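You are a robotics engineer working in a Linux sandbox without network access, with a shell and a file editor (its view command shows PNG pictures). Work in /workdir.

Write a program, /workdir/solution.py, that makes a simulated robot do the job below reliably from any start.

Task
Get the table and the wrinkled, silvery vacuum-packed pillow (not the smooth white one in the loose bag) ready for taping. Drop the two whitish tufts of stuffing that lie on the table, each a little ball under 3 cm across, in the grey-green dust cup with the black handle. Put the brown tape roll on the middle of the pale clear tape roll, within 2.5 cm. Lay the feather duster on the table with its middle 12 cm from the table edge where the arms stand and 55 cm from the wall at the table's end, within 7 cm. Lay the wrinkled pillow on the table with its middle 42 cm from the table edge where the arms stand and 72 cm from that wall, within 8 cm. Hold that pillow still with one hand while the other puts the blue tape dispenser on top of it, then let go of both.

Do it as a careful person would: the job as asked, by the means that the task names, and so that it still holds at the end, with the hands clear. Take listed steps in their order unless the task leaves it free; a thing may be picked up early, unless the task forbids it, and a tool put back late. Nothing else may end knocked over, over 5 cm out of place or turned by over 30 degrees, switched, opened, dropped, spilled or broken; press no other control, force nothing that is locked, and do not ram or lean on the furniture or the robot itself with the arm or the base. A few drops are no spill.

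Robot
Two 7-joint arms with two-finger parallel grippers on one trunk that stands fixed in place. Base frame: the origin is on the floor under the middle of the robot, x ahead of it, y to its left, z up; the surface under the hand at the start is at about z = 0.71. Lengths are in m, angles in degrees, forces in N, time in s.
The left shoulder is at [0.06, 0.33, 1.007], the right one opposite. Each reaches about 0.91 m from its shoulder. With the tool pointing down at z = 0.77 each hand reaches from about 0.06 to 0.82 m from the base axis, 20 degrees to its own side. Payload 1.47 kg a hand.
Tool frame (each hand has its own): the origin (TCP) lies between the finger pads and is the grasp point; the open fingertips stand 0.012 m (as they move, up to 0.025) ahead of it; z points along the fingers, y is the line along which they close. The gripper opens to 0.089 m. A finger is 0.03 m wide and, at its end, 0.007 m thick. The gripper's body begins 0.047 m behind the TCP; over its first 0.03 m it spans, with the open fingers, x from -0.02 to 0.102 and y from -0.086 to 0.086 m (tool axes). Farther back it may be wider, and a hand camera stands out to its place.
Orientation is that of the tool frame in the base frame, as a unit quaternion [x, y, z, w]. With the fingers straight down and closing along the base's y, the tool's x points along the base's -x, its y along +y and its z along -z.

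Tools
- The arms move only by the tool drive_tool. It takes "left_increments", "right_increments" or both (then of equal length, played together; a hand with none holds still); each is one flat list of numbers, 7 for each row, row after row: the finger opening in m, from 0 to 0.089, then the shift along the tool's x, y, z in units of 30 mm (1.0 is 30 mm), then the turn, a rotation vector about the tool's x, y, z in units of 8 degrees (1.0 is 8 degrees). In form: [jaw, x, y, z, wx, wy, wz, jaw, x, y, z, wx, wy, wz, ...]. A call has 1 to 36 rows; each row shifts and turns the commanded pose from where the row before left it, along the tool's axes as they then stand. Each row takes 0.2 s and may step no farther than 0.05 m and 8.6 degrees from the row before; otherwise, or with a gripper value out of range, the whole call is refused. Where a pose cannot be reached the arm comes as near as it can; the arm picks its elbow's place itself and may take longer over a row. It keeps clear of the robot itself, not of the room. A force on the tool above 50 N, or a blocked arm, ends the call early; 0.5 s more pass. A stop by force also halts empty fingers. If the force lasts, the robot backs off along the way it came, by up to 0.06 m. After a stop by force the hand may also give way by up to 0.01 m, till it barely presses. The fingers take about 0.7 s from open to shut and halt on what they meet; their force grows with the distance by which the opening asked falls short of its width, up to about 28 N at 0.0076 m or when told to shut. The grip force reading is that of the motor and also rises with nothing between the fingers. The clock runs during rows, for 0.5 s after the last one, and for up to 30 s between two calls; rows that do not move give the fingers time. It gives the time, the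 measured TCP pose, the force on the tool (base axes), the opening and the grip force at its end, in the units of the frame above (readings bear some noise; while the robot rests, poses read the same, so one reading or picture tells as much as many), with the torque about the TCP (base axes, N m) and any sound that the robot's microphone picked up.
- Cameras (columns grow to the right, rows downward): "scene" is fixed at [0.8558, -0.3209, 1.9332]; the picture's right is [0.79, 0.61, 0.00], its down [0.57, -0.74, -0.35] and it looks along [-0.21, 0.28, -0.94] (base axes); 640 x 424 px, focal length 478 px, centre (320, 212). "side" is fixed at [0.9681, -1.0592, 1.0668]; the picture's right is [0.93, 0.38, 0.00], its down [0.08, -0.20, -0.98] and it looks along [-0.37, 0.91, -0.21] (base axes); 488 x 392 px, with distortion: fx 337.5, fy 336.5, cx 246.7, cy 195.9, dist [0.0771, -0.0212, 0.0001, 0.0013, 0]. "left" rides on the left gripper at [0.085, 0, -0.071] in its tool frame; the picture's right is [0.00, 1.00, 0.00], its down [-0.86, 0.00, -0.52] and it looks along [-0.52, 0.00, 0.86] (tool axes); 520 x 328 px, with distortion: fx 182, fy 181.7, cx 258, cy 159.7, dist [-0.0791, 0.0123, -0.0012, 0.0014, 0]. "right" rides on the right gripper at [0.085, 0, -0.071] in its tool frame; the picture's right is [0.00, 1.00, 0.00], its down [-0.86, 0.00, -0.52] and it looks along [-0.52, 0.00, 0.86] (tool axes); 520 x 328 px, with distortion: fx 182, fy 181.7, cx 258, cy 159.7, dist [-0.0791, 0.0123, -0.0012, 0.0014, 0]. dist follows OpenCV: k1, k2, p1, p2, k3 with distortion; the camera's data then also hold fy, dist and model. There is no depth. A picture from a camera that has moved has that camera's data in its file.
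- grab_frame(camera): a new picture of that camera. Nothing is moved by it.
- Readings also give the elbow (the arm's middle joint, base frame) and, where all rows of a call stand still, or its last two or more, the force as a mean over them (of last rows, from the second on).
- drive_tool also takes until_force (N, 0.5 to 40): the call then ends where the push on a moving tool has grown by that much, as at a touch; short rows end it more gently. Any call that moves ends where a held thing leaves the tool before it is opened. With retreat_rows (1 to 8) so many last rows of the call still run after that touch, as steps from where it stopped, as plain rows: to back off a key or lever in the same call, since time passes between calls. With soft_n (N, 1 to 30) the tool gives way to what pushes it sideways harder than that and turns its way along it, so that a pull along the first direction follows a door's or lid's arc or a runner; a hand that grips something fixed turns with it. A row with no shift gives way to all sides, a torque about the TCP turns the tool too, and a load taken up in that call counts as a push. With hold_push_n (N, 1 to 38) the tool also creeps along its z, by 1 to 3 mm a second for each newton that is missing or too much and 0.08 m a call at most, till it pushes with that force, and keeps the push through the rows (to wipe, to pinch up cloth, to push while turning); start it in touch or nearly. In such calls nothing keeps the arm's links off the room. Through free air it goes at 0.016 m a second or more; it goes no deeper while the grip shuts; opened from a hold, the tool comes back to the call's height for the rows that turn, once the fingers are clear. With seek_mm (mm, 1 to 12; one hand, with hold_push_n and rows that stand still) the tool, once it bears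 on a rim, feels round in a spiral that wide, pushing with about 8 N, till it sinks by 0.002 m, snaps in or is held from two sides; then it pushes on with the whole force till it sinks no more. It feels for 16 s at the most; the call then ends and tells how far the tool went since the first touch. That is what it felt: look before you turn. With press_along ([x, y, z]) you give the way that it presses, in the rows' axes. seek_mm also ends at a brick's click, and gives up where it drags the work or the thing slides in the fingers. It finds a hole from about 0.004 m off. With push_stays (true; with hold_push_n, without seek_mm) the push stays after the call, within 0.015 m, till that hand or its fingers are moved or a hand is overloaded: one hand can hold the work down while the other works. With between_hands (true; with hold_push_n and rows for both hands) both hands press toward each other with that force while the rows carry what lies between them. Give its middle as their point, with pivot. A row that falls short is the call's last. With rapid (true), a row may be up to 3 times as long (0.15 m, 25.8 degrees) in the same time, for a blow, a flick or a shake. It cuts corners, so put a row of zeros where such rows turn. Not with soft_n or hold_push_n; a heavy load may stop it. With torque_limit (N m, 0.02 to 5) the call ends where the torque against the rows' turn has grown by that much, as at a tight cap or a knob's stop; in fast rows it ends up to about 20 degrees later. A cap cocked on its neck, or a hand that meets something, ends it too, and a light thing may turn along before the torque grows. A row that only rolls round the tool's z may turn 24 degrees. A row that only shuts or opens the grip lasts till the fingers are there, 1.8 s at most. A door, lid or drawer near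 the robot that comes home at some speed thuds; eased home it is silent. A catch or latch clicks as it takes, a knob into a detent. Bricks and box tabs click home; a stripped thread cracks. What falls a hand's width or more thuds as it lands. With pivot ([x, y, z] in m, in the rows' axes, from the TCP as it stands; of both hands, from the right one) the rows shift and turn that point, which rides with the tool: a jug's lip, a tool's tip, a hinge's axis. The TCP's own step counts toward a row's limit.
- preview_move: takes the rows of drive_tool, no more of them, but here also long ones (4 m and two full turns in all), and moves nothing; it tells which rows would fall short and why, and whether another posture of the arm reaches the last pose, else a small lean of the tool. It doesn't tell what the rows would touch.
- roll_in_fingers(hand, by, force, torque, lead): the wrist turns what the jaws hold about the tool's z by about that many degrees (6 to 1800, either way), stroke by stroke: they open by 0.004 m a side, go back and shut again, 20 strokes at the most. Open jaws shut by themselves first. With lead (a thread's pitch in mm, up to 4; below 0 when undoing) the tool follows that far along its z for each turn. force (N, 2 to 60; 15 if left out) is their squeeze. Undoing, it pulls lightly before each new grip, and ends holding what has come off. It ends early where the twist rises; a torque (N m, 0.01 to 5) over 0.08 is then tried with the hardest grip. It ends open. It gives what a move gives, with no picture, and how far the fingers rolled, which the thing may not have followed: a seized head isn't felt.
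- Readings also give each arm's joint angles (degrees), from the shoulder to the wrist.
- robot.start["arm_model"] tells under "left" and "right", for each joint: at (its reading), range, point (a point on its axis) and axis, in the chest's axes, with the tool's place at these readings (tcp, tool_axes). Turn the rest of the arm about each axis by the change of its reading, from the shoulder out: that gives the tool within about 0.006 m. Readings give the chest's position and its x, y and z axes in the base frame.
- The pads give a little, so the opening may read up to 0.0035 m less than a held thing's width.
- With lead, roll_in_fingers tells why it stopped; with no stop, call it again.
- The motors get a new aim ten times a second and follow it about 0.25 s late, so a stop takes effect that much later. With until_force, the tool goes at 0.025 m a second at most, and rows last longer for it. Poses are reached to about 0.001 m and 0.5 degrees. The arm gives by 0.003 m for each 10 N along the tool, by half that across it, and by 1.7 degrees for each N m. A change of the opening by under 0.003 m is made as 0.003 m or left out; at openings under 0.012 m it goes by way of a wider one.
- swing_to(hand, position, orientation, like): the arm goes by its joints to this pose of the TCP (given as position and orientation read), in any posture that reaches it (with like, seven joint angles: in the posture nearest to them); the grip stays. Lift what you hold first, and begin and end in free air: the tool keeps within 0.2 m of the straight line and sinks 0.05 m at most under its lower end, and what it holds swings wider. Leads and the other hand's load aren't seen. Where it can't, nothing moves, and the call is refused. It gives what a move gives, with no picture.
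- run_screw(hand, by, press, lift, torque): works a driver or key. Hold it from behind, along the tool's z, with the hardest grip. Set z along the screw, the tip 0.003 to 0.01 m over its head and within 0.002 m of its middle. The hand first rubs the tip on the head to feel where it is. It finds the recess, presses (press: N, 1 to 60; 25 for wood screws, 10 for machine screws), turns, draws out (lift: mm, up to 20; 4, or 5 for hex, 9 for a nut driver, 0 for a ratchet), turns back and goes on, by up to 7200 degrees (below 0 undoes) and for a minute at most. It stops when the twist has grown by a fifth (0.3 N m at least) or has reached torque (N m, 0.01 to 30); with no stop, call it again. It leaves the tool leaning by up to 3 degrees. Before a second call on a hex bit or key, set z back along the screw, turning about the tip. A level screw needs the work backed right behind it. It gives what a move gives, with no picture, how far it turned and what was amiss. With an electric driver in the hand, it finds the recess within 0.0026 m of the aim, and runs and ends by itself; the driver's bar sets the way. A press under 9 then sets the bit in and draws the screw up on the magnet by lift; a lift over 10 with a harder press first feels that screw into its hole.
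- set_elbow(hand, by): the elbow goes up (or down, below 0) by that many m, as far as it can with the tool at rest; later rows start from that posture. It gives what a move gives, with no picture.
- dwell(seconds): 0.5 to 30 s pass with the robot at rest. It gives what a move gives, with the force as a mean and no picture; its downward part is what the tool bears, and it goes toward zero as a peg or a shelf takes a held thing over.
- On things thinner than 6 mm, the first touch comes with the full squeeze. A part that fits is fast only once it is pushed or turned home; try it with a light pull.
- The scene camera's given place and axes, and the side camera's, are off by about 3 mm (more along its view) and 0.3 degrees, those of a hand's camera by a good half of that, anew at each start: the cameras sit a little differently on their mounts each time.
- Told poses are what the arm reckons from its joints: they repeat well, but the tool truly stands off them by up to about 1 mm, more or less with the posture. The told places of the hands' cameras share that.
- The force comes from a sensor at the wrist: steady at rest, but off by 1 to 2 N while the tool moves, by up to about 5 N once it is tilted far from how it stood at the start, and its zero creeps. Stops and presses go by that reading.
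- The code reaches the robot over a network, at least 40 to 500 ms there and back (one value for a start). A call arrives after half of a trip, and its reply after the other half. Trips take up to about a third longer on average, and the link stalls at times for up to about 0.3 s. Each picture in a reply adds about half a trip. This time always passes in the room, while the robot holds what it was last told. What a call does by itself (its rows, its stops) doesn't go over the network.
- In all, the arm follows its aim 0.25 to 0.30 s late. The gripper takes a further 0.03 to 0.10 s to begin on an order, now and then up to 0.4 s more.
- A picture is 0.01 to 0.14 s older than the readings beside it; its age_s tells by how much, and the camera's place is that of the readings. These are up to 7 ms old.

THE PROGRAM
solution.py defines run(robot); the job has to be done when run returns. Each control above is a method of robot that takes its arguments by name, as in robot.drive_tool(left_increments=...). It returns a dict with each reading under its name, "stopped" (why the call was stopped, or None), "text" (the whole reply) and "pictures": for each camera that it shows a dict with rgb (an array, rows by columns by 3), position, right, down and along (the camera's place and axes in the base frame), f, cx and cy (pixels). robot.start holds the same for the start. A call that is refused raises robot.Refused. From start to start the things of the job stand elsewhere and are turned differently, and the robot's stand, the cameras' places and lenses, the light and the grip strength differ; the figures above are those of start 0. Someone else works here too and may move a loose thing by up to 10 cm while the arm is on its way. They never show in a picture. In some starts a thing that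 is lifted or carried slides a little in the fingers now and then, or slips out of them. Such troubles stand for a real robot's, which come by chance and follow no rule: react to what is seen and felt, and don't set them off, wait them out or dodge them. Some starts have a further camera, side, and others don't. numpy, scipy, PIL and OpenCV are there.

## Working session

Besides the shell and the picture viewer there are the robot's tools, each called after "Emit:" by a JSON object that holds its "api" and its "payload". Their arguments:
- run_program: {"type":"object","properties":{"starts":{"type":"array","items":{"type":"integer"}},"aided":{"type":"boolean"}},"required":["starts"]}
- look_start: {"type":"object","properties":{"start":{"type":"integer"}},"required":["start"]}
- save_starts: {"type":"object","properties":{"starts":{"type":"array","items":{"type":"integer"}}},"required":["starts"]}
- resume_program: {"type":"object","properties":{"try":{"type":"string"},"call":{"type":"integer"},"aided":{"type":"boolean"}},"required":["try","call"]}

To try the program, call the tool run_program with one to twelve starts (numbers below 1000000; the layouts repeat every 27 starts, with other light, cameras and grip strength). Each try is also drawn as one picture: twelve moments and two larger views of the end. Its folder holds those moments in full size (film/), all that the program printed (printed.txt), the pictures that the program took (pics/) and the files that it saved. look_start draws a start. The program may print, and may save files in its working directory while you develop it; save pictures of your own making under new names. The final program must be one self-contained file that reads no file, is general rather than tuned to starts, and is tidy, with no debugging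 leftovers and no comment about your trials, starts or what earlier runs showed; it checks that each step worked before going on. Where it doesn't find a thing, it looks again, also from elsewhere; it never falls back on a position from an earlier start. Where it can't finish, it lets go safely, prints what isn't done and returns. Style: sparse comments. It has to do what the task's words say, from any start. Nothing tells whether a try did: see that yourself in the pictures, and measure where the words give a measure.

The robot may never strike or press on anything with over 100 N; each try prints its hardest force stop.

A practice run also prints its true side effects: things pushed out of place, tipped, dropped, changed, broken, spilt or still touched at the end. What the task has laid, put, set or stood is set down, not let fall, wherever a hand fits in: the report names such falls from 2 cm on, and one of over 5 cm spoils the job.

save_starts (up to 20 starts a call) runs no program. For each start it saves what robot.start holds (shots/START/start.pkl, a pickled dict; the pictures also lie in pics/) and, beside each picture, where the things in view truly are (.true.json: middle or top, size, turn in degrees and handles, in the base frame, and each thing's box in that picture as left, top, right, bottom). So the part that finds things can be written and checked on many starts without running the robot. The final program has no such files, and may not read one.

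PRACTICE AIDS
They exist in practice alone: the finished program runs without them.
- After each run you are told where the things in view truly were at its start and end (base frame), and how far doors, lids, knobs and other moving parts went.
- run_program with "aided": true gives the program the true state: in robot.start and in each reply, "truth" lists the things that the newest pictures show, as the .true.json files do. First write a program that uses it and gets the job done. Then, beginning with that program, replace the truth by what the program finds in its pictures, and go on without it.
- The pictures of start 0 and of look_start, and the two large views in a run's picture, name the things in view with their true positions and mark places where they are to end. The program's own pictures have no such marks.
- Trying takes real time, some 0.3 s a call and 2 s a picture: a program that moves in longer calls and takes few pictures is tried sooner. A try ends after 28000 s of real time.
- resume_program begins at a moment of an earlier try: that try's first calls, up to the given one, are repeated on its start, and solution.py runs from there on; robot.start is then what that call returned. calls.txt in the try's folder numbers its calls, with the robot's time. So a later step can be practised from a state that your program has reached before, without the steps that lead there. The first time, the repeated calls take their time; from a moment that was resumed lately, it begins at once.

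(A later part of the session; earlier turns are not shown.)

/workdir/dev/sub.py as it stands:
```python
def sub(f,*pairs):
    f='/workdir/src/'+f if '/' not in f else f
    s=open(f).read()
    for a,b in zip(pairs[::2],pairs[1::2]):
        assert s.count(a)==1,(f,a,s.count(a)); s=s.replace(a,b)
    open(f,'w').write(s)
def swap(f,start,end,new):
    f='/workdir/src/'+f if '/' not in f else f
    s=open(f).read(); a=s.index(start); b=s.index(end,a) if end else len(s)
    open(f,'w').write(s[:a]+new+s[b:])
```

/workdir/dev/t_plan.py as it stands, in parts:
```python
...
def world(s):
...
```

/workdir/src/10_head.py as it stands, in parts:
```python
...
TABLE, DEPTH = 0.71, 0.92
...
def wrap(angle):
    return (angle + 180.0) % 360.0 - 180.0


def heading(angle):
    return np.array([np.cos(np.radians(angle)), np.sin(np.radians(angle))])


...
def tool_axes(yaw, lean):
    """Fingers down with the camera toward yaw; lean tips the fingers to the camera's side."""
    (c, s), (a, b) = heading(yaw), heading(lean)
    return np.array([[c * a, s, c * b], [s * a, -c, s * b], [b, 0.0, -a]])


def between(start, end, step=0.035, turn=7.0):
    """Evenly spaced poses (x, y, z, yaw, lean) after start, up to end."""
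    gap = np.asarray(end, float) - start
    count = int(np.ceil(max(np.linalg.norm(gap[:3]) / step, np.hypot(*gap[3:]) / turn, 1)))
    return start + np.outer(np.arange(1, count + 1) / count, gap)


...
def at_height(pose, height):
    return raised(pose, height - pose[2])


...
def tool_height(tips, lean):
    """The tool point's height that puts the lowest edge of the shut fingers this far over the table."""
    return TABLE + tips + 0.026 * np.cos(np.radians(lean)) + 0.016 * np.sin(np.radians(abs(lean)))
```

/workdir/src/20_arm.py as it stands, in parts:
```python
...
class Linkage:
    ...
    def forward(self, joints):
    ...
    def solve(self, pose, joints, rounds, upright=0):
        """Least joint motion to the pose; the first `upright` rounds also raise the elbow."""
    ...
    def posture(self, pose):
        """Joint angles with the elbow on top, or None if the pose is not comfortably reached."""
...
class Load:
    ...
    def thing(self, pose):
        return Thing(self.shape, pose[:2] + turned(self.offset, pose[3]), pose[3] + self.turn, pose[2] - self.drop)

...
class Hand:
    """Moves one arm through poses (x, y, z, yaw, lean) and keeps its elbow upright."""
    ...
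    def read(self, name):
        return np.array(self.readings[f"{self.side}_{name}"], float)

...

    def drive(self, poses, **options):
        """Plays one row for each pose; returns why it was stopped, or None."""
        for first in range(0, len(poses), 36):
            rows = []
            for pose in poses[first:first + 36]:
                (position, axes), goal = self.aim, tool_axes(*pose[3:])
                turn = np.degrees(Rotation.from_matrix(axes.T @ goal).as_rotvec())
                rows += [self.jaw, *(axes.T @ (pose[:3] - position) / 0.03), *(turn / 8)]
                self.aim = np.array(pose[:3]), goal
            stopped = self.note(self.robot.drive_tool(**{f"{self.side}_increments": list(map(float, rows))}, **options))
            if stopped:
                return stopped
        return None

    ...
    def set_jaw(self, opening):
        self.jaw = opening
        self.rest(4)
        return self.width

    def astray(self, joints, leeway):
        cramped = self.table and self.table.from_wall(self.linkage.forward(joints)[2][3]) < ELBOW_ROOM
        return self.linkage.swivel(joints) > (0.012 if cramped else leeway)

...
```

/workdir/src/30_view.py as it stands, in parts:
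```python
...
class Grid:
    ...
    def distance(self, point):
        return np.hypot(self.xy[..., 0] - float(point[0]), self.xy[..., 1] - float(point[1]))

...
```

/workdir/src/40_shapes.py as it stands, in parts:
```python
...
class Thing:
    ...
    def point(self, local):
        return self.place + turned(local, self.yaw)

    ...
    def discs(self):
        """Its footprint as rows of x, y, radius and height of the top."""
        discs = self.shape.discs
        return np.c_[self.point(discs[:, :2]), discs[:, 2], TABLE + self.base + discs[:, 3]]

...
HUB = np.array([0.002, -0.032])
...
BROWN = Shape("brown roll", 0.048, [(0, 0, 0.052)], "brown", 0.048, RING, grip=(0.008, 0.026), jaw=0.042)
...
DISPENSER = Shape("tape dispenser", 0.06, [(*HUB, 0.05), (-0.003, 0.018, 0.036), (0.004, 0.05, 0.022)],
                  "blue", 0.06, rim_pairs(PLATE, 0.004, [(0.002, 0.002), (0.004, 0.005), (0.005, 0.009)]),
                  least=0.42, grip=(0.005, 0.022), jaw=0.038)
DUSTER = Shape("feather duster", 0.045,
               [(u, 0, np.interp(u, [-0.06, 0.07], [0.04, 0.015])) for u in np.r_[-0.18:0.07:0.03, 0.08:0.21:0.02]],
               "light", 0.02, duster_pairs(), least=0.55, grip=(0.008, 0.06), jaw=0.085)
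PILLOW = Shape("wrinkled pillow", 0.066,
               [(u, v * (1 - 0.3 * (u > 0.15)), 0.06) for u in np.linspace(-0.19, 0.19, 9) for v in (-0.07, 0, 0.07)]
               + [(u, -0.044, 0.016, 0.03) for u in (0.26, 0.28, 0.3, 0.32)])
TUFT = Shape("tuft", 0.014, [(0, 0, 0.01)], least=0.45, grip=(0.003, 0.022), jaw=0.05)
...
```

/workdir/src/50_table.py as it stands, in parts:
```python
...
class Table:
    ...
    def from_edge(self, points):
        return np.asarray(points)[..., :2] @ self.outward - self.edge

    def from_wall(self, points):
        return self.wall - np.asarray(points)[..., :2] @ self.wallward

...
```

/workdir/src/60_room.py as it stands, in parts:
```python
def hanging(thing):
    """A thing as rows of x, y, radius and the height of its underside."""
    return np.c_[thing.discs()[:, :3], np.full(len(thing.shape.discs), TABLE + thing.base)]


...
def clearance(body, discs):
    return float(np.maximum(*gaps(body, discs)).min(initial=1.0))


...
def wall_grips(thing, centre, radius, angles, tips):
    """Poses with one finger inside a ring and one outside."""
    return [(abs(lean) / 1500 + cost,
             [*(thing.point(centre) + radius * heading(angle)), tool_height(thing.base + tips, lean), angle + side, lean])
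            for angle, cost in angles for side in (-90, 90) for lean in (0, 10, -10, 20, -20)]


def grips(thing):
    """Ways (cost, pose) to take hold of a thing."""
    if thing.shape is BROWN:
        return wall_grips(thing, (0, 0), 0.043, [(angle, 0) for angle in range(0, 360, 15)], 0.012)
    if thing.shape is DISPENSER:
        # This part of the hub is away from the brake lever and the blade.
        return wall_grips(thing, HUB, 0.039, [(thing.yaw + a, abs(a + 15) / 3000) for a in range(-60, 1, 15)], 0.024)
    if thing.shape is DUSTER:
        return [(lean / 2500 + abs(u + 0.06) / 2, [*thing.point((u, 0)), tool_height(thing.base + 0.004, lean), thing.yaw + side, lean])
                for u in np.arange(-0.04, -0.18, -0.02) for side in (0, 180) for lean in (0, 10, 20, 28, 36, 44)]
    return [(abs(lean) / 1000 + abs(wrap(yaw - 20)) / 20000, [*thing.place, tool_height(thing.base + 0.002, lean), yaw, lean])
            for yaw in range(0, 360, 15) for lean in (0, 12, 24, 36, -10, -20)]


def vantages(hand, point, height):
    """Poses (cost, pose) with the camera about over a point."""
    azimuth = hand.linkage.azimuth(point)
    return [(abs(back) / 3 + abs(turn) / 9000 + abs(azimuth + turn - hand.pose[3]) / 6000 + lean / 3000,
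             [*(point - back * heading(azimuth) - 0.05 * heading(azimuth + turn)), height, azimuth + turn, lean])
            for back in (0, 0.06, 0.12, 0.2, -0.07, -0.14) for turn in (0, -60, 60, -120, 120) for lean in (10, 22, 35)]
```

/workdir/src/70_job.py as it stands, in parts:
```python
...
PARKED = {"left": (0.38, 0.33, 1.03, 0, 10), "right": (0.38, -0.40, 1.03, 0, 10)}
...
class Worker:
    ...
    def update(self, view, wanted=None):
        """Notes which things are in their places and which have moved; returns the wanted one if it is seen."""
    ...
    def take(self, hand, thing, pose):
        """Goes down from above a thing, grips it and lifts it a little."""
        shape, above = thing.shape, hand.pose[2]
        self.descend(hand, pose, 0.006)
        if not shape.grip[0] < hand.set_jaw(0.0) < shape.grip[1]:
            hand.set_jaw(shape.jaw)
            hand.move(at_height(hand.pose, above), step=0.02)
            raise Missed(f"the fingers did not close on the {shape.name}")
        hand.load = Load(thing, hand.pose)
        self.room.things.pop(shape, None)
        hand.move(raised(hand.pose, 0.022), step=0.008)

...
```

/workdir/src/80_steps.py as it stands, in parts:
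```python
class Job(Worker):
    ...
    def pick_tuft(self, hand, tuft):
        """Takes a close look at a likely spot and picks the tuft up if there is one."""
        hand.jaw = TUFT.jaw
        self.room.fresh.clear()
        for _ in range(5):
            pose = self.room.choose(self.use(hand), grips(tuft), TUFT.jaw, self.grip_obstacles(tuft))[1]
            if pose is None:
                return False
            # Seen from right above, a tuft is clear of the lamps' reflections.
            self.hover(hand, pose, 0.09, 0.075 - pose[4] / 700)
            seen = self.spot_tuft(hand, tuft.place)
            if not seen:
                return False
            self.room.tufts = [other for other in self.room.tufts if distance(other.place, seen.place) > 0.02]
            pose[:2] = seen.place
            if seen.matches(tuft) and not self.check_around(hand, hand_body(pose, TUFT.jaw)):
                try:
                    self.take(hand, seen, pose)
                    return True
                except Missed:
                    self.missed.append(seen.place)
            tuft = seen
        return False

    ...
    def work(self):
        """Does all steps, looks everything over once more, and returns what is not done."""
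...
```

```bash
cd /workdir
cat > /tmp/p.py <<'E'
exec(open('/workdir/dev/sub.py').read())
swap('60_room.py','def grips(','def vantages','''def tuft_grips(tuft):
    """Poses that put a tuft near the lowest edge of the fingers."""
    options = []
    for lean in (0, 12, 24, 36, -10, -20):
        cos, sin = heading(lean)
        ahead = 0.026 * sin - np.sign(lean) * 0.016 * (cos - 1 / (1 + abs(lean) / 8))
        options += [(abs(lean) / 500 + abs(wrap(yaw - 20)) / 20000,
                     [*(tuft.place - ahead * heading(yaw)), tool_height(0.0004, lean), yaw, lean])
                    for yaw in range(0, 360, 15)]
    return options


def grips(thing):
    """Ways (cost, pose) to take hold of a thing."""
    if thing.shape is BROWN:
        return wall_grips(thing, (0, 0), 0.043, [(angle, 0) for angle in range(0, 360, 15)], 0.012)
    if thing.shape is DISPENSER:
        # This part of the hub is away from the brake lever and the blade.
        angles = [(thing.yaw + angle, abs(angle + 15) / 3000) for angle in range(-60, 1, 15)]
        return wall_grips(thing, HUB, 0.039, angles, 0.024)
    if thing.shape is DUSTER:
        return [(lean / 2500 + abs(u + 0.06) / 2,
                 [*thing.point((u, 0)), tool_height(thing.base + 0.004, lean), thing.yaw + side, lean])
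                for u in np.arange(-0.04, -0.18, -0.02) for side in (0, 180) for lean in (0, 10, 20, 28, 36, 44)]
    return tuft_grips(thing)


''')
sub('80_steps.py','pose[:2] = seen.place','pose[:2] += seen.place - tuft.place')
sub('20_arm.py','''    def drive(self, poses, **options):
        """Plays one row for each pose; returns why it was stopped, or None."""
        for first in range(0, len(poses), 36):
            rows = []
            for pose in poses[first:first + 36]:
''','''    def drive(self, poses, closing=0.0, **options):
        """Plays one row for each pose; returns why it was stopped, or None."""
        for first in range(0, len(poses), 36):
            rows = []
            for pose in poses[first:first + 36]:
                self.jaw = max(self.jaw - closing, 0.0)
''','''    def astray(''','''    def shut(self):
        self.drive([self.pose] * int(self.jaw / 0.005), closing=0.005)
        return self.set_jaw(0.0)

    def astray(''')
sub('70_job.py','< hand.set_jaw(0.0) <','< hand.shut() <')
E
python3 /tmp/p.py
cat > dev/sim.py <<'E'
# kinematic mock of the whole job. usage: sim.py first last [jitter]  (layout = n % 27; n >= 27 moves things at random)
exec(open("dev/t_plan.py").read().split("\nif __name__")[0])
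import traceback, os
VERB=os.environ.get('V')
def simulate(n):
    job,tufts,wall=world(n%27); room=job.room; rng=np.random.default_rng(n); tb=room.table
    truth=dict(room.things); notes=[]; st={'elbow':1,'high':{},'swings':0,'rows':0,'looks':0,'clear':1}
    if n>=27:
        allthings=list(truth.values())+tufts
        for t in rng.choice(allthings,2,replace=False):
            for _ in range(50):
                old=t.place; t.place=old+rng.uniform(.05,.1)*heading(rng.uniform(0,360)); d=hanging(t)
                others=np.concatenate([room.clutter]+[o.discs() for o in allthings if o is not t])
                if clearance(d,others)>.015 and (tb.from_edge(d)-d[:,2]).min()>0 and tb.from_edge(t.place)<.8 and (tb.from_wall(d)-d[:,2]).min()>.01: notes.append(f'{t.shape.name.split()[-1]}>{t.place.round(2)}'); break
                t.place=old
    room.things={k:copy.copy(v) for k,v in truth.items()}; room.tufts=list(tufts); R=job.left.readings
    def setj(h,j,check=True):
        tcp,tool,pts,_=h.linkage.forward(j); s=h.side
        R[s+'_joint angles']=np.degrees(j); R[s+'_position']=tcp; R[s+'_orientation']=Rotation.from_matrix(tool).as_quat()
        if check:
            e=tb.from_wall(pts[3])
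            if e<st['elbow']: st['elbow']=e; st['at']=(st.get('step'),h.pose.round(2))
    def drive(h,poses,closing=0,**o):
        for p in poses:
            j,err=h.linkage.solve(np.array(p,float),h.joints,4); setj(h,j); st['rows']+=1; h.aim=np.array(p[:3]),tool_axes(*p[3:])
            if h.load:
                k=h.load.shape.name.split()[-1]; st['high'][k]=max(st['high'].get(k,0),p[2]-h.load.drop-TABLE+TABLE-0*1 if 0 else h.load.thing(np.array(p)).base)
    def swing(h,pose):
        j=h.linkage.posture(pose); st['swings']+=1
        if j is None: notes.append(f'noswing {h.side[0]} {st.get("step")} {np.round(pose,2)}'); return False
        a=h.joints; dev=max(np.linalg.norm(h.linkage.forward(a+(j-a)*f)[0]-pose[:3]) for f in (.25,.5,.75))
        if dev>.035 and st.get('step'): notes.append(f'wideswing {dev:.2f} {h.side[0]} {st.get("step")} {np.round(pose,2)}')
        setj(h,j); h.aim=np.array(pose[:3]),tool_axes(*pose[3:]); return True
    Hand.drive,Hand.swing=drive,swing; Hand.straighten=lambda h:h.swing(h.pose)
    def land(h,z,f,step=.004): drive(h,between(h.pose,at_height(h.pose,z+.014),.01)); return True
    Hand.land=land; Hand.press=lambda h,r:True; Hand.rest=lambda h,rows=3:None
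    def shut(h): h.jaw=0.; return .015
    Hand.shut=shut
    for h in job.hands:
        h.table=tb; h.jaw=.02; p=np.array(PARKED[h.side],float); setj(h,h.linkage.posture(p),False); h.aim=p[:3],tool_axes(*p[3:])
    class V:
        def __init__(s,h): s.origin=h.aim[0]+h.aim[1]@[.085,0,-.071]; s.h=h
        def without(s,x): return s
    def look(h): st['looks']+=1; return V(h)
    job.look=look
    def true(shape):
        t=copy.copy(truth[shape]); t.score=1; return t
    def search(shape,views,low,high,base):
        if shape in truth and abs(truth[shape].base-base)<.02 and any(distance(v.origin,truth[shape].place)<(.14 if len(views)==1 else .3) for v in views): return true(shape)
    job.search=search; job.observe=lambda h,w=None: job.update(look(h),w)
    globals()['find_pillow']=lambda *a: true(PILLOW)
    def spot(h,place):
        job.update(look(h)); return next((copy.copy(t) for t in tufts if distance(t.place,place)<.01),None)
    job.spot_tuft=spot; job.note_tufts=lambda views: setattr(room,'tufts',list(tufts))
    enter=room.enter
    def enter2(t): truth[t.shape]=copy.copy(t); enter(t)
    room.enter=enter2
    take=job.take
    def take2(h,t,p):
        take(h,t,p); truth.pop(t.shape,None)
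        if t.shape is TUFT: tufts[:]=[q for q in tufts if distance(q.place,t.place)>.01]
    job.take=take2
    doubt=room.doubt
    def doubt2(*s):
        if PILLOW in s: truth[PILLOW].place=room.things[PILLOW].place
        doubt(*s)
    room.doubt=doubt2
    for name in 'drop_tufts stack_rolls lay_duster lay_pillow load_pillow'.split():
        def w(f=getattr(job,name),name=name): st['step']=name; return f()
        setattr(job,name,w)
    def pr(s): notes.append(f'{st.get("step")}: {s[9:]} L{job.left.pose.round(2)} R{job.right.pose.round(2)}' if VERB else f'{st.get("step")}: {s[9:]}'); VERB and traceback.print_exc(limit=-5)
    globals()['print']=pr
    try: undone=job.work()
    finally: del globals()['print']
    bad=[x for x in notes if '>' not in x]
    if undone or bad or st['elbow']<.145 or VERB or n<27 and 0:
        print(n,f'w{wall:.2f}','UNDONE' if undone else '',[u.split()[2] for u in undone],f"elbow {st['elbow']:.3f}",st['at'] if st['elbow']<.145 else '',list(dict.fromkeys(notes))[:5],flush=True)
    return st
if __name__=='__main__':
    np.set_printoptions(suppress=True)
    S=[simulate(n) for n in range(int(sys.argv[1]),int(sys.argv[2]))]
    print('elbow %.3f'%min(s['elbow'] for s in S),'swings',np.mean([s['swings'] for s in S]).round(),'looks',np.mean([s['looks'] for s in S]).round(),{k:np.percentile([s['high'].get(k,0) for s in S],[50,100]).round(3) for k in S[0]['high']})
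E
time (python3 dev/sim.py 0 14 > /tmp/a.txt 2>&1 & python3 dev/sim.py 14 27 > /tmp/b.txt 2>&1; wait); cat /tmp/a.txt /tmp/b.txt | cut -c1-330
```

```text
1 w0.70 UNDONE ['pillow', 'dispenser'] elbow 0.250  ['lay_pillow: the wrinkled pillow is out of reach']
2 w0.70 UNDONE ['pillow', 'dispenser'] elbow 0.259  ['lay_pillow: the wrinkled pillow is out of reach']
3 w0.70 UNDONE ['pillow', 'dispenser'] elbow 0.250  ['lay_pillow: the wrinkled pillow is out of reach']
6 w0.70 UNDONE ['pillow', 'dispenser'] elbow 0.250  ['lay_pillow: the wrinkled pillow is out of reach']
7 w0.65 UNDONE ['pillow', 'dispenser'] elbow 0.210  ['lay_pillow: the wrinkled pillow is out of reach']
9 w0.65 UNDONE ['pillow', 'dispenser'] elbow 0.214  ['lay_pillow: the wrinkled pillow is out of reach']
11 w0.70 UNDONE ['pillow', 'dispenser'] elbow 0.250  ['lay_pillow: the wrinkled pillow is out of reach']
12 w0.70 UNDONE ['pillow', 'dispenser'] elbow 0.267  ['lay_pillow: the wrinkled pillow is out of reach']
elbow 0.164 swings 68.0 looks 79.0 {'tuft': array([0.17, 0.17]), 'roll': array([0.085, 0.091]), 'dispenser': array([0.121, 0.127]), 'duster': array([0.121, 0.148])}
14 w0.70 UNDONE ['pillow', 'dispenser'] elbow 0.250  ['lay_pillow: the wrinkled pillow is out of reach']
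16 w0.70 UNDONE ['pillow', 'dispenser'] elbow 0.250  ['lay_pillow: the wrinkled pillow is out of reach']
20 w0.70 UNDONE ['pillow', 'dispenser'] elbow 0.260  ['lay_pillow: the wrinkled pillow is out of reach']
21 w0.65 UNDONE ['pillow', 'dispenser'] elbow 0.170  ['lay_pillow: the wrinkled pillow is out of reach']
22 w0.70 UNDONE ['pillow', 'dispenser'] elbow 0.261  ['lay_pillow: the wrinkled pillow is out of reach']
23 w0.65 UNDONE ['pillow', 'dispenser'] elbow 0.212  ['lay_pillow: the wrinkled pillow is out of reach']
25 w0.70 UNDONE ['pillow', 'dispenser'] elbow 0.273  ['lay_pillow: the wrinkled pillow is out of reach']
elbow 0.156 swings 71.0 looks 77.0 {'tuft': array([0.17, 0.17]), 'roll': array([0.085, 0.091]), 'duster': array([0.121, 0.121])}
real	3m4.281s
user	5m41.864s
sys	0m0.225s
```

```bash
cd /workdir && ls src dev runs && wc -l src/*.py && cat dev/build.sh
```

```text
dev:
build.sh
clutter.npy
dig.sh
e1.py
e2.py
e3.py
e4.py
e5.py
e6.py
e7.py
e7m.py
explib.py
load.py
montage.py
pic.py
show.py
sim.py
sub.py
survey_exp.py
t_a.py
t_disp.py
t_fing.py
t_gain.py
t_ortho.py
t_perview.py
t_plan.py
t_reg.py
t_shapes.py
t_stereo.py
t_table.py
t_tuft.py
t_tuft2.py
t_tuftclose.py
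t_tuftcrop.py
t_tuftprof.py
t_tuftvar.py
t_tuftview.py
t_warm.py
trace.py
vis.py

runs:
003_start16
004_start0
005_start0
006_start0
007_start0
008_start27
009_start1
009_start5
010_start15
010_start17
010_start18
010_start2
010_start24
010_start25
010_start28
010_start3
010_start36
010_start37
011_start2
012_start2
013_start11
013_start4
013_start6
013_start7
014_start4
015_start17
015_start4
015_start8
015_start9
016_start40
016_start41
016_start46
016_start47
016_start48
016_start49
016_start50
016_start53
017_start48
018_start40
018_start41
018_start42
018_start44
018_start48
018_start51
019_start41

src:
10_head.py
20_arm.py
30_view.py
40_shapes.py
50_table.py
60_room.py
70_job.py
80_steps.py
  109 src/10_head.py
  244 src/20_arm.py
  143 src/30_view.py
  170 src/40_shapes.py
  116 src/50_table.py
  185 src/60_room.py
  313 src/70_job.py
  273 src/80_steps.py
 1553 total
#!/bin/sh
# usage: dev/build.sh [extra files appended]
cd /workdir && cat src/*.py "$@" > solution.py && python3 -c "import ast;ast.parse(open('solution.py').read())" && wc -l solution.py
```

```bash
cd /workdir && cat src/10_head.py src/20_arm.py
```

```text
"""Readies the packing table: tufts into the cup, roll on roll, duster and pillow laid, dispenser on the pillow."""
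import copy
import functools
import itertools

import cv2
import numpy as np
from scipy import ndimage
from scipy.spatial.transform import Rotation

TABLE, DEPTH = 0.71, 0.92
ELBOW_ROOM = 0.16
LEEWAY = 0.1  # how far someone may have moved a thing since it was last seen
POSE_SCALE = np.array([1, 1, 1, 0.002, 0.002])


class Failed(Exception):
    """A step cannot be finished."""


class Missed(Failed):
    """The fingers did not get hold of a thing."""


class Slipped(Failed):
    """The carried thing has left the fingers."""

    def __init__(self, thing):
        super().__init__(f"the {thing.shape.name} slipped out of the fingers")
        self.thing = thing


def wrap(angle):
    return (angle + 180.0) % 360.0 - 180.0


def heading(angle):
    return np.array([np.cos(np.radians(angle)), np.sin(np.radians(angle))])


def bearing(vector):
    return float(np.degrees(np.arctan2(vector[1], vector[0])))


def distance(a, b):
    return float(np.linalg.norm(np.asarray(a)[:2] - np.asarray(b)[:2]))


def turned(points, angle):
    c, s = heading(angle)
    return np.asarray(points, float) @ np.array([[c, s], [-s, c]])


def tool_axes(yaw, lean):
    """Fingers down with the camera toward yaw; lean tips the fingers to the camera's side."""
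    (c, s), (a, b) = heading(yaw), heading(lean)
    return np.array([[c * a, s, c * b], [s * a, -c, s * b], [b, 0.0, -a]])


def between(start, end, step=0.035, turn=7.0):
    """Evenly spaced poses (x, y, z, yaw, lean) after start, up to end."""
    gap = np.asarray(end, float) - start
    count = int(np.ceil(max(np.linalg.norm(gap[:3]) / step, np.hypot(*gap[3:]) / turn, 1)))
    return start + np.outer(np.arange(1, count + 1) / count, gap)


def polyline(poses, step):
    return np.concatenate([poses[:1], *(between(a, b, step, 200 * step) for a, b in zip(poses, poses[1:]))])


def raised(pose, by):
    return np.asarray(pose, float) + [0, 0, by, 0, 0]


def at_height(pose, height):
    return raised(pose, height - pose[2])


def fingertip(jaw):
    """How far the fingertips stand ahead of the tool point."""
    return float(np.interp(jaw, [0.0, 0.015, 0.03, 0.05, 0.07, 0.089], [0.025, 0.0259, 0.0257, 0.0236, 0.0194, 0.0129]))


def corners(xs, ys, zs):
    return np.array([(x, y, z) for x in xs for y in ys for z in zs])


def gripper_parts(jaw):
    """Convex pieces of the gripper in its tool frame."""
    tip, half = fingertip(jaw), jaw / 2
    parts = [corners((-0.03, 0.022), (-0.056, 0.056), (-0.09, -0.047))]
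    for s in (-1, 1):
        parts.append(np.r_[corners((-0.016, 0.016), (s * half, s * (half + 0.008)), (tip,)),
                           corners((-0.016, 0.016), (s * half, s * (half + 0.02)), (tip - 0.045,))])
        parts.append(np.r_[corners((-0.018, 0.018), (s * half, s * (half + 0.028)), (tip - 0.042, tip - 0.058)),
                           corners((-0.018, 0.018), (s * 0.01, s * (0.062 + 0.4 * half)), (-0.06,))])
    return parts


@functools.cache
def gripper_points(jaw):
    """Points all over the gripper and its camera, in the tool frame."""
    parts = gripper_parts(jaw) + [corners((0.02, 0.104), (-0.03, 0.03), (-0.1, -0.047))]
    return np.unique(np.concatenate([((part[:, None] + part) / 2).reshape(-1, 3) for part in parts]), axis=0)


def tool_height(tips, lean):
    """The tool point's height that puts the lowest edge of the shut fingers this far over the table."""
    return TABLE + tips + 0.026 * np.cos(np.radians(lean)) + 0.016 * np.sin(np.radians(abs(lean)))


EASY = np.array([(-170, 170), (-110, 110), (-20, 20), (30, 179), (-150, 150), (15, 170), (-150, 150)])


class Linkage:
    """Kinematics of one arm in the base frame, joint angles in radians."""

    def __init__(self, start, side):
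        model = start["arm_model"][side]
        origin, chest = np.array(start["chest position"]), np.array(start["chest axes"]).T
        self.zero, self.range = np.radians(model["at"]), np.radians(model["range"])
        self.points = np.array(model["point"]) @ chest.T + origin
        self.axes = np.array(model["axis"]) @ chest.T
        self.axes /= np.linalg.norm(self.axes, axis=1, keepdims=True)
        self.tcp = chest @ model["tcp"] + origin
        self.tool = Rotation.from_matrix(chest @ np.array(model["tool_axes"]).T).as_matrix()
        self.shoulder = self.points[0]

    def forward(self, joints):
        turn, shift, points, axes = np.eye(3), np.zeros(3), [], []
        for point, axis, angle in zip(self.points, self.axes, joints - self.zero):
            points.append(turn @ point + shift)
            axes.append(turn @ axis)
            step = cv2.Rodrigues(axis * angle)[0]
            turn, shift = turn @ step, shift + turn @ (point - step @ point)
        return turn @ self.tcp + shift, turn @ self.tool, np.array(points), np.array(axes)

    def solve(self, pose, joints, rounds, upright=0):
        """Least joint motion to the pose; the first `upright` rounds also raise the elbow."""
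        goal = tool_axes(*pose[3:])
        for k in range(rounds):
            tcp, tool, points, axes = self.forward(joints)
            error = np.r_[pose[:3] - tcp, 0.3 * cv2.Rodrigues(goal @ tool.T)[0].ravel()]
            jacobian = np.vstack([np.cross(axes, tcp - points).T, 0.3 * axes.T])
            inverse = jacobian.T @ np.linalg.inv(jacobian @ jacobian.T + 1e-5 * np.eye(6))
            step = inverse @ error
            if k < upright:
                step -= (np.eye(7) - inverse @ jacobian) @ (joints * [0, 0, 0.9, 0, 0.05, 0, 0])
            step *= min(1.0, 0.3 / (np.abs(step).max() + 1e-9))
            joints = np.clip(joints + step, self.range[:, 0] + 0.02, self.range[:, 1] - 0.02)
        return joints, np.linalg.norm(error)

    def azimuth(self, pose):
        return bearing(pose[:2] - self.shoulder[:2])

    def unwound(self, pose):
        pose = np.array(pose, float)
        pose[3] = self.azimuth(pose) + wrap(pose[3] - self.azimuth(pose))
        return pose

    def posture(self, pose):
        """Joint angles with the elbow on top, or None if the pose is not comfortably reached."""
        pose = self.unwound(pose)
        azimuth = self.azimuth(pose)
        guess = np.radians([azimuth * np.sign(self.axes[0, 2]), 10, 0, 110, 0, 60, pose[3] - azimuth])
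        joints, error = self.solve(pose, guess, 26, upright=20)
        easy = (EASY[:, 0] < np.degrees(joints)) & (np.degrees(joints) < EASY[:, 1])
        return joints if error < 5e-4 and easy.all() else None

    def fold(self, pose):
        """With the elbow on top: about where it stands, seen from above, and how far the wrist is from the shoulder."""
        upper, fore = np.linalg.norm(np.diff(self.points[[1, 3, 5]], axis=0), axis=1)
        stem = (self.tcp - self.points[5]) @ self.tool
        flange = pose[:3] - stem[2] * tool_axes(*pose[3:])[:, 2] - self.shoulder
        out, up = np.hypot(*flange[:2]) - np.hypot(*stem[:2]), flange[2]
        span = np.hypot(out, up)
        bend = np.arccos(np.clip((upper ** 2 + span ** 2 - fore ** 2) / (2 * upper * span), -1, 1))
        return self.shoulder[:2] + upper * np.cos(np.arctan2(up, out) + bend) * heading(bearing(flange)), span

    def swivel(self, joints):
        """How far the elbow hangs out of the upright plane through shoulder and wrist."""
        points = self.forward(joints)[2]
        across = heading(bearing(points[4] - self.shoulder) + 90)
        return abs((points[3] - self.shoulder)[:2] @ across)


class Load:
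    """A thing in the fingers; it stays level as long as the hand keeps its lean."""

    def __init__(self, thing, pose):
        self.shape, self.lean = thing.shape, pose[4]
        self.offset, self.turn = turned(thing.place - pose[:2], -pose[3]), thing.yaw - pose[3]
        self.drop = pose[2] - thing.base

    def thing(self, pose):
        return Thing(self.shape, pose[:2] + turned(self.offset, pose[3]), pose[3] + self.turn, pose[2] - self.drop)

    def pose(self, place, yaw, base):
        """The hand's pose that brings the thing there."""
        return np.array([*(place - turned(self.offset, yaw - self.turn)), self.drop + base, yaw - self.turn, self.lean])


class Hand:
    """Moves one arm through poses (x, y, z, yaw, lean) and keeps its elbow upright."""

    def __init__(self, robot, side, readings):
        self.robot, self.side, self.readings = robot, side, readings
        self.linkage = Linkage(robot.start, side)
        self.jaw = 0.089
        self.load = self.table = None
        self.pressing = False
        self.aim = self.measured()

    def read(self, name):
        return np.array(self.readings[f"{self.side}_{name}"], float)

    def measured(self):
        return self.read("position"), Rotation.from_quat(self.read("orientation")).as_matrix()

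    @property
    def joints(self):
        return np.radians(self.read("joint angles"))

    @property
    def width(self):
        return float(self.read("gripper_width"))

    @property
    def pose(self):
        position, axes = self.aim
        yaw = np.degrees(np.arctan2(axes[0, 1], -axes[1, 1]))
        return self.linkage.unwound([*position, yaw, np.degrees(np.arcsin(axes[2, 0]))])

    @property
    def upward_force(self):
        return self.read("force")[2]

    def parts(self):
        """Convex pieces of the gripper and the forearm as they stand."""
        position, axes = self.measured()
        elbow, wrist = self.linkage.forward(self.joints)[2][[3, 5]]
        block = corners(*[(-0.06, 0.06)] * 3)
        return ([position + part @ axes.T for part in gripper_parts(self.width)],
                [np.r_[wrist + block, end + block] for end in (elbow, position - 0.1 * axes[:, 2])])

    def note(self, reply):
        self.readings.update(reply)
        if reply["stopped"]:
            self.aim = self.measured()
        if self.load and self.width < self.load.shape.grip[0]:
            thing, self.load = self.load.thing(self.pose), None
            raise Slipped(thing)
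        return reply["stopped"]

    def drive(self, poses, closing=0.0, **options):
        """Plays one row for each pose; returns why it was stopped, or None."""
        for first in range(0, len(poses), 36):
            rows = []
            for pose in poses[first:first + 36]:
                self.jaw = max(self.jaw - closing, 0.0)
                (position, axes), goal = self.aim, tool_axes(*pose[3:])
                turn = np.degrees(Rotation.from_matrix(axes.T @ goal).as_rotvec())
                rows += [self.jaw, *(axes.T @ (pose[:3] - position) / 0.03), *(turn / 8)]
                self.aim = np.array(pose[:3]), goal
            stopped = self.note(self.robot.drive_tool(**{f"{self.side}_increments": list(map(float, rows))}, **options))
            if stopped:
                return stopped
        return None

    def swing(self, pose):
        joints = self.linkage.posture(pose)
        if joints is None:
            return False
        axes = tool_axes(*pose[3:])
        try:
            reply = self.robot.swing_to(hand=self.side, position=list(map(float, pose[:3])),
                                        orientation=Rotation.from_matrix(axes).as_quat().tolist(),
                                        like=np.degrees(joints).tolist())
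        except self.robot.Refused:
            return False
        self.aim = np.array(pose[:3], float), axes
        return not self.note(reply)

    def straighten(self):
        if not self.swing(self.pose):
            self.note(self.robot.set_elbow(hand=self.side, by=0.2))

    def rest(self, rows=3):
        for _ in range(3):
            if not self.drive([self.pose] * rows):
                break

    def set_jaw(self, opening):
        self.jaw = opening
        self.rest(4)
        return self.width

    def shut(self):
        self.drive([self.pose] * int(self.jaw / 0.005), closing=0.005)
        return self.set_jaw(0.0)

    def astray(self, joints, leeway):
        cramped = self.table and self.table.from_wall(self.linkage.forward(joints)[2][3]) < ELBOW_ROOM
        return self.linkage.swivel(joints) > (0.012 if cramped else leeway)

    def move(self, *poses, step=0.035):
        """Straight lines through free air, in stages between which the elbow is set upright."""
        path = polyline([self.pose, *map(self.linkage.unwound, poses)], step)[1:]
        setbacks = 0
        while len(path):
            if self.astray(self.joints, 0.025):
                self.straighten()
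            joints, stage = self.joints, [self.pose]
            for pose in path:
                joints = self.linkage.solve(pose, joints, 2)[0]
                stage.append(pose)
                if len(stage) > 3 and self.astray(joints, 0.04):
                    break
            stopped = self.drive(stage[1:])
            position, axes = self.measured()
            if not stopped and np.linalg.norm(position - self.aim[0]) < 0.004 and np.abs(axes - self.aim[1]).max() < 0.03:
                path = path[len(stage) - 1:]
                continue
            self.aim, setbacks = (position, axes), setbacks + 1
            nearest = np.argmin(np.linalg.norm((stage - self.pose) * POSE_SCALE, axis=1))
            if setbacks > 2 or (stopped and "held thing" not in stopped):
                self.drive(between(self.pose, stage[max(nearest - 1, 0)], 0.02))
                raise Failed(f"the {self.side} arm does not get there: {stopped or 'out of reach'}")
            self.rest()
            path = np.r_[between(self.pose, stage[nearest], step), path[nearest:]]

    def sink(self, height, force=4, step=0.004):
        """Goes straight down to a height; True if it is stopped on the way."""
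        return bool(self.drive(between(self.pose, at_height(self.pose, height), step), until_force=force))

    def land(self, height, force, step=0.004):
        """Like sink, but goes on after a stop at which nothing bears the hand."""
        free = self.upward_force
        for _ in range(4):
            if not self.sink(height, force, step):
                return False
            self.rest()
            if self.upward_force > free + 0.6:
                break
        return True

    def press(self, reading):
        """Sinks in small steps until the force reads that much; False if it does not."""
        for _ in range(12):
            if self.upward_force > reading:
                return True
            self.drive([raised(self.pose, -0.0012)] * 3)
        return False
```

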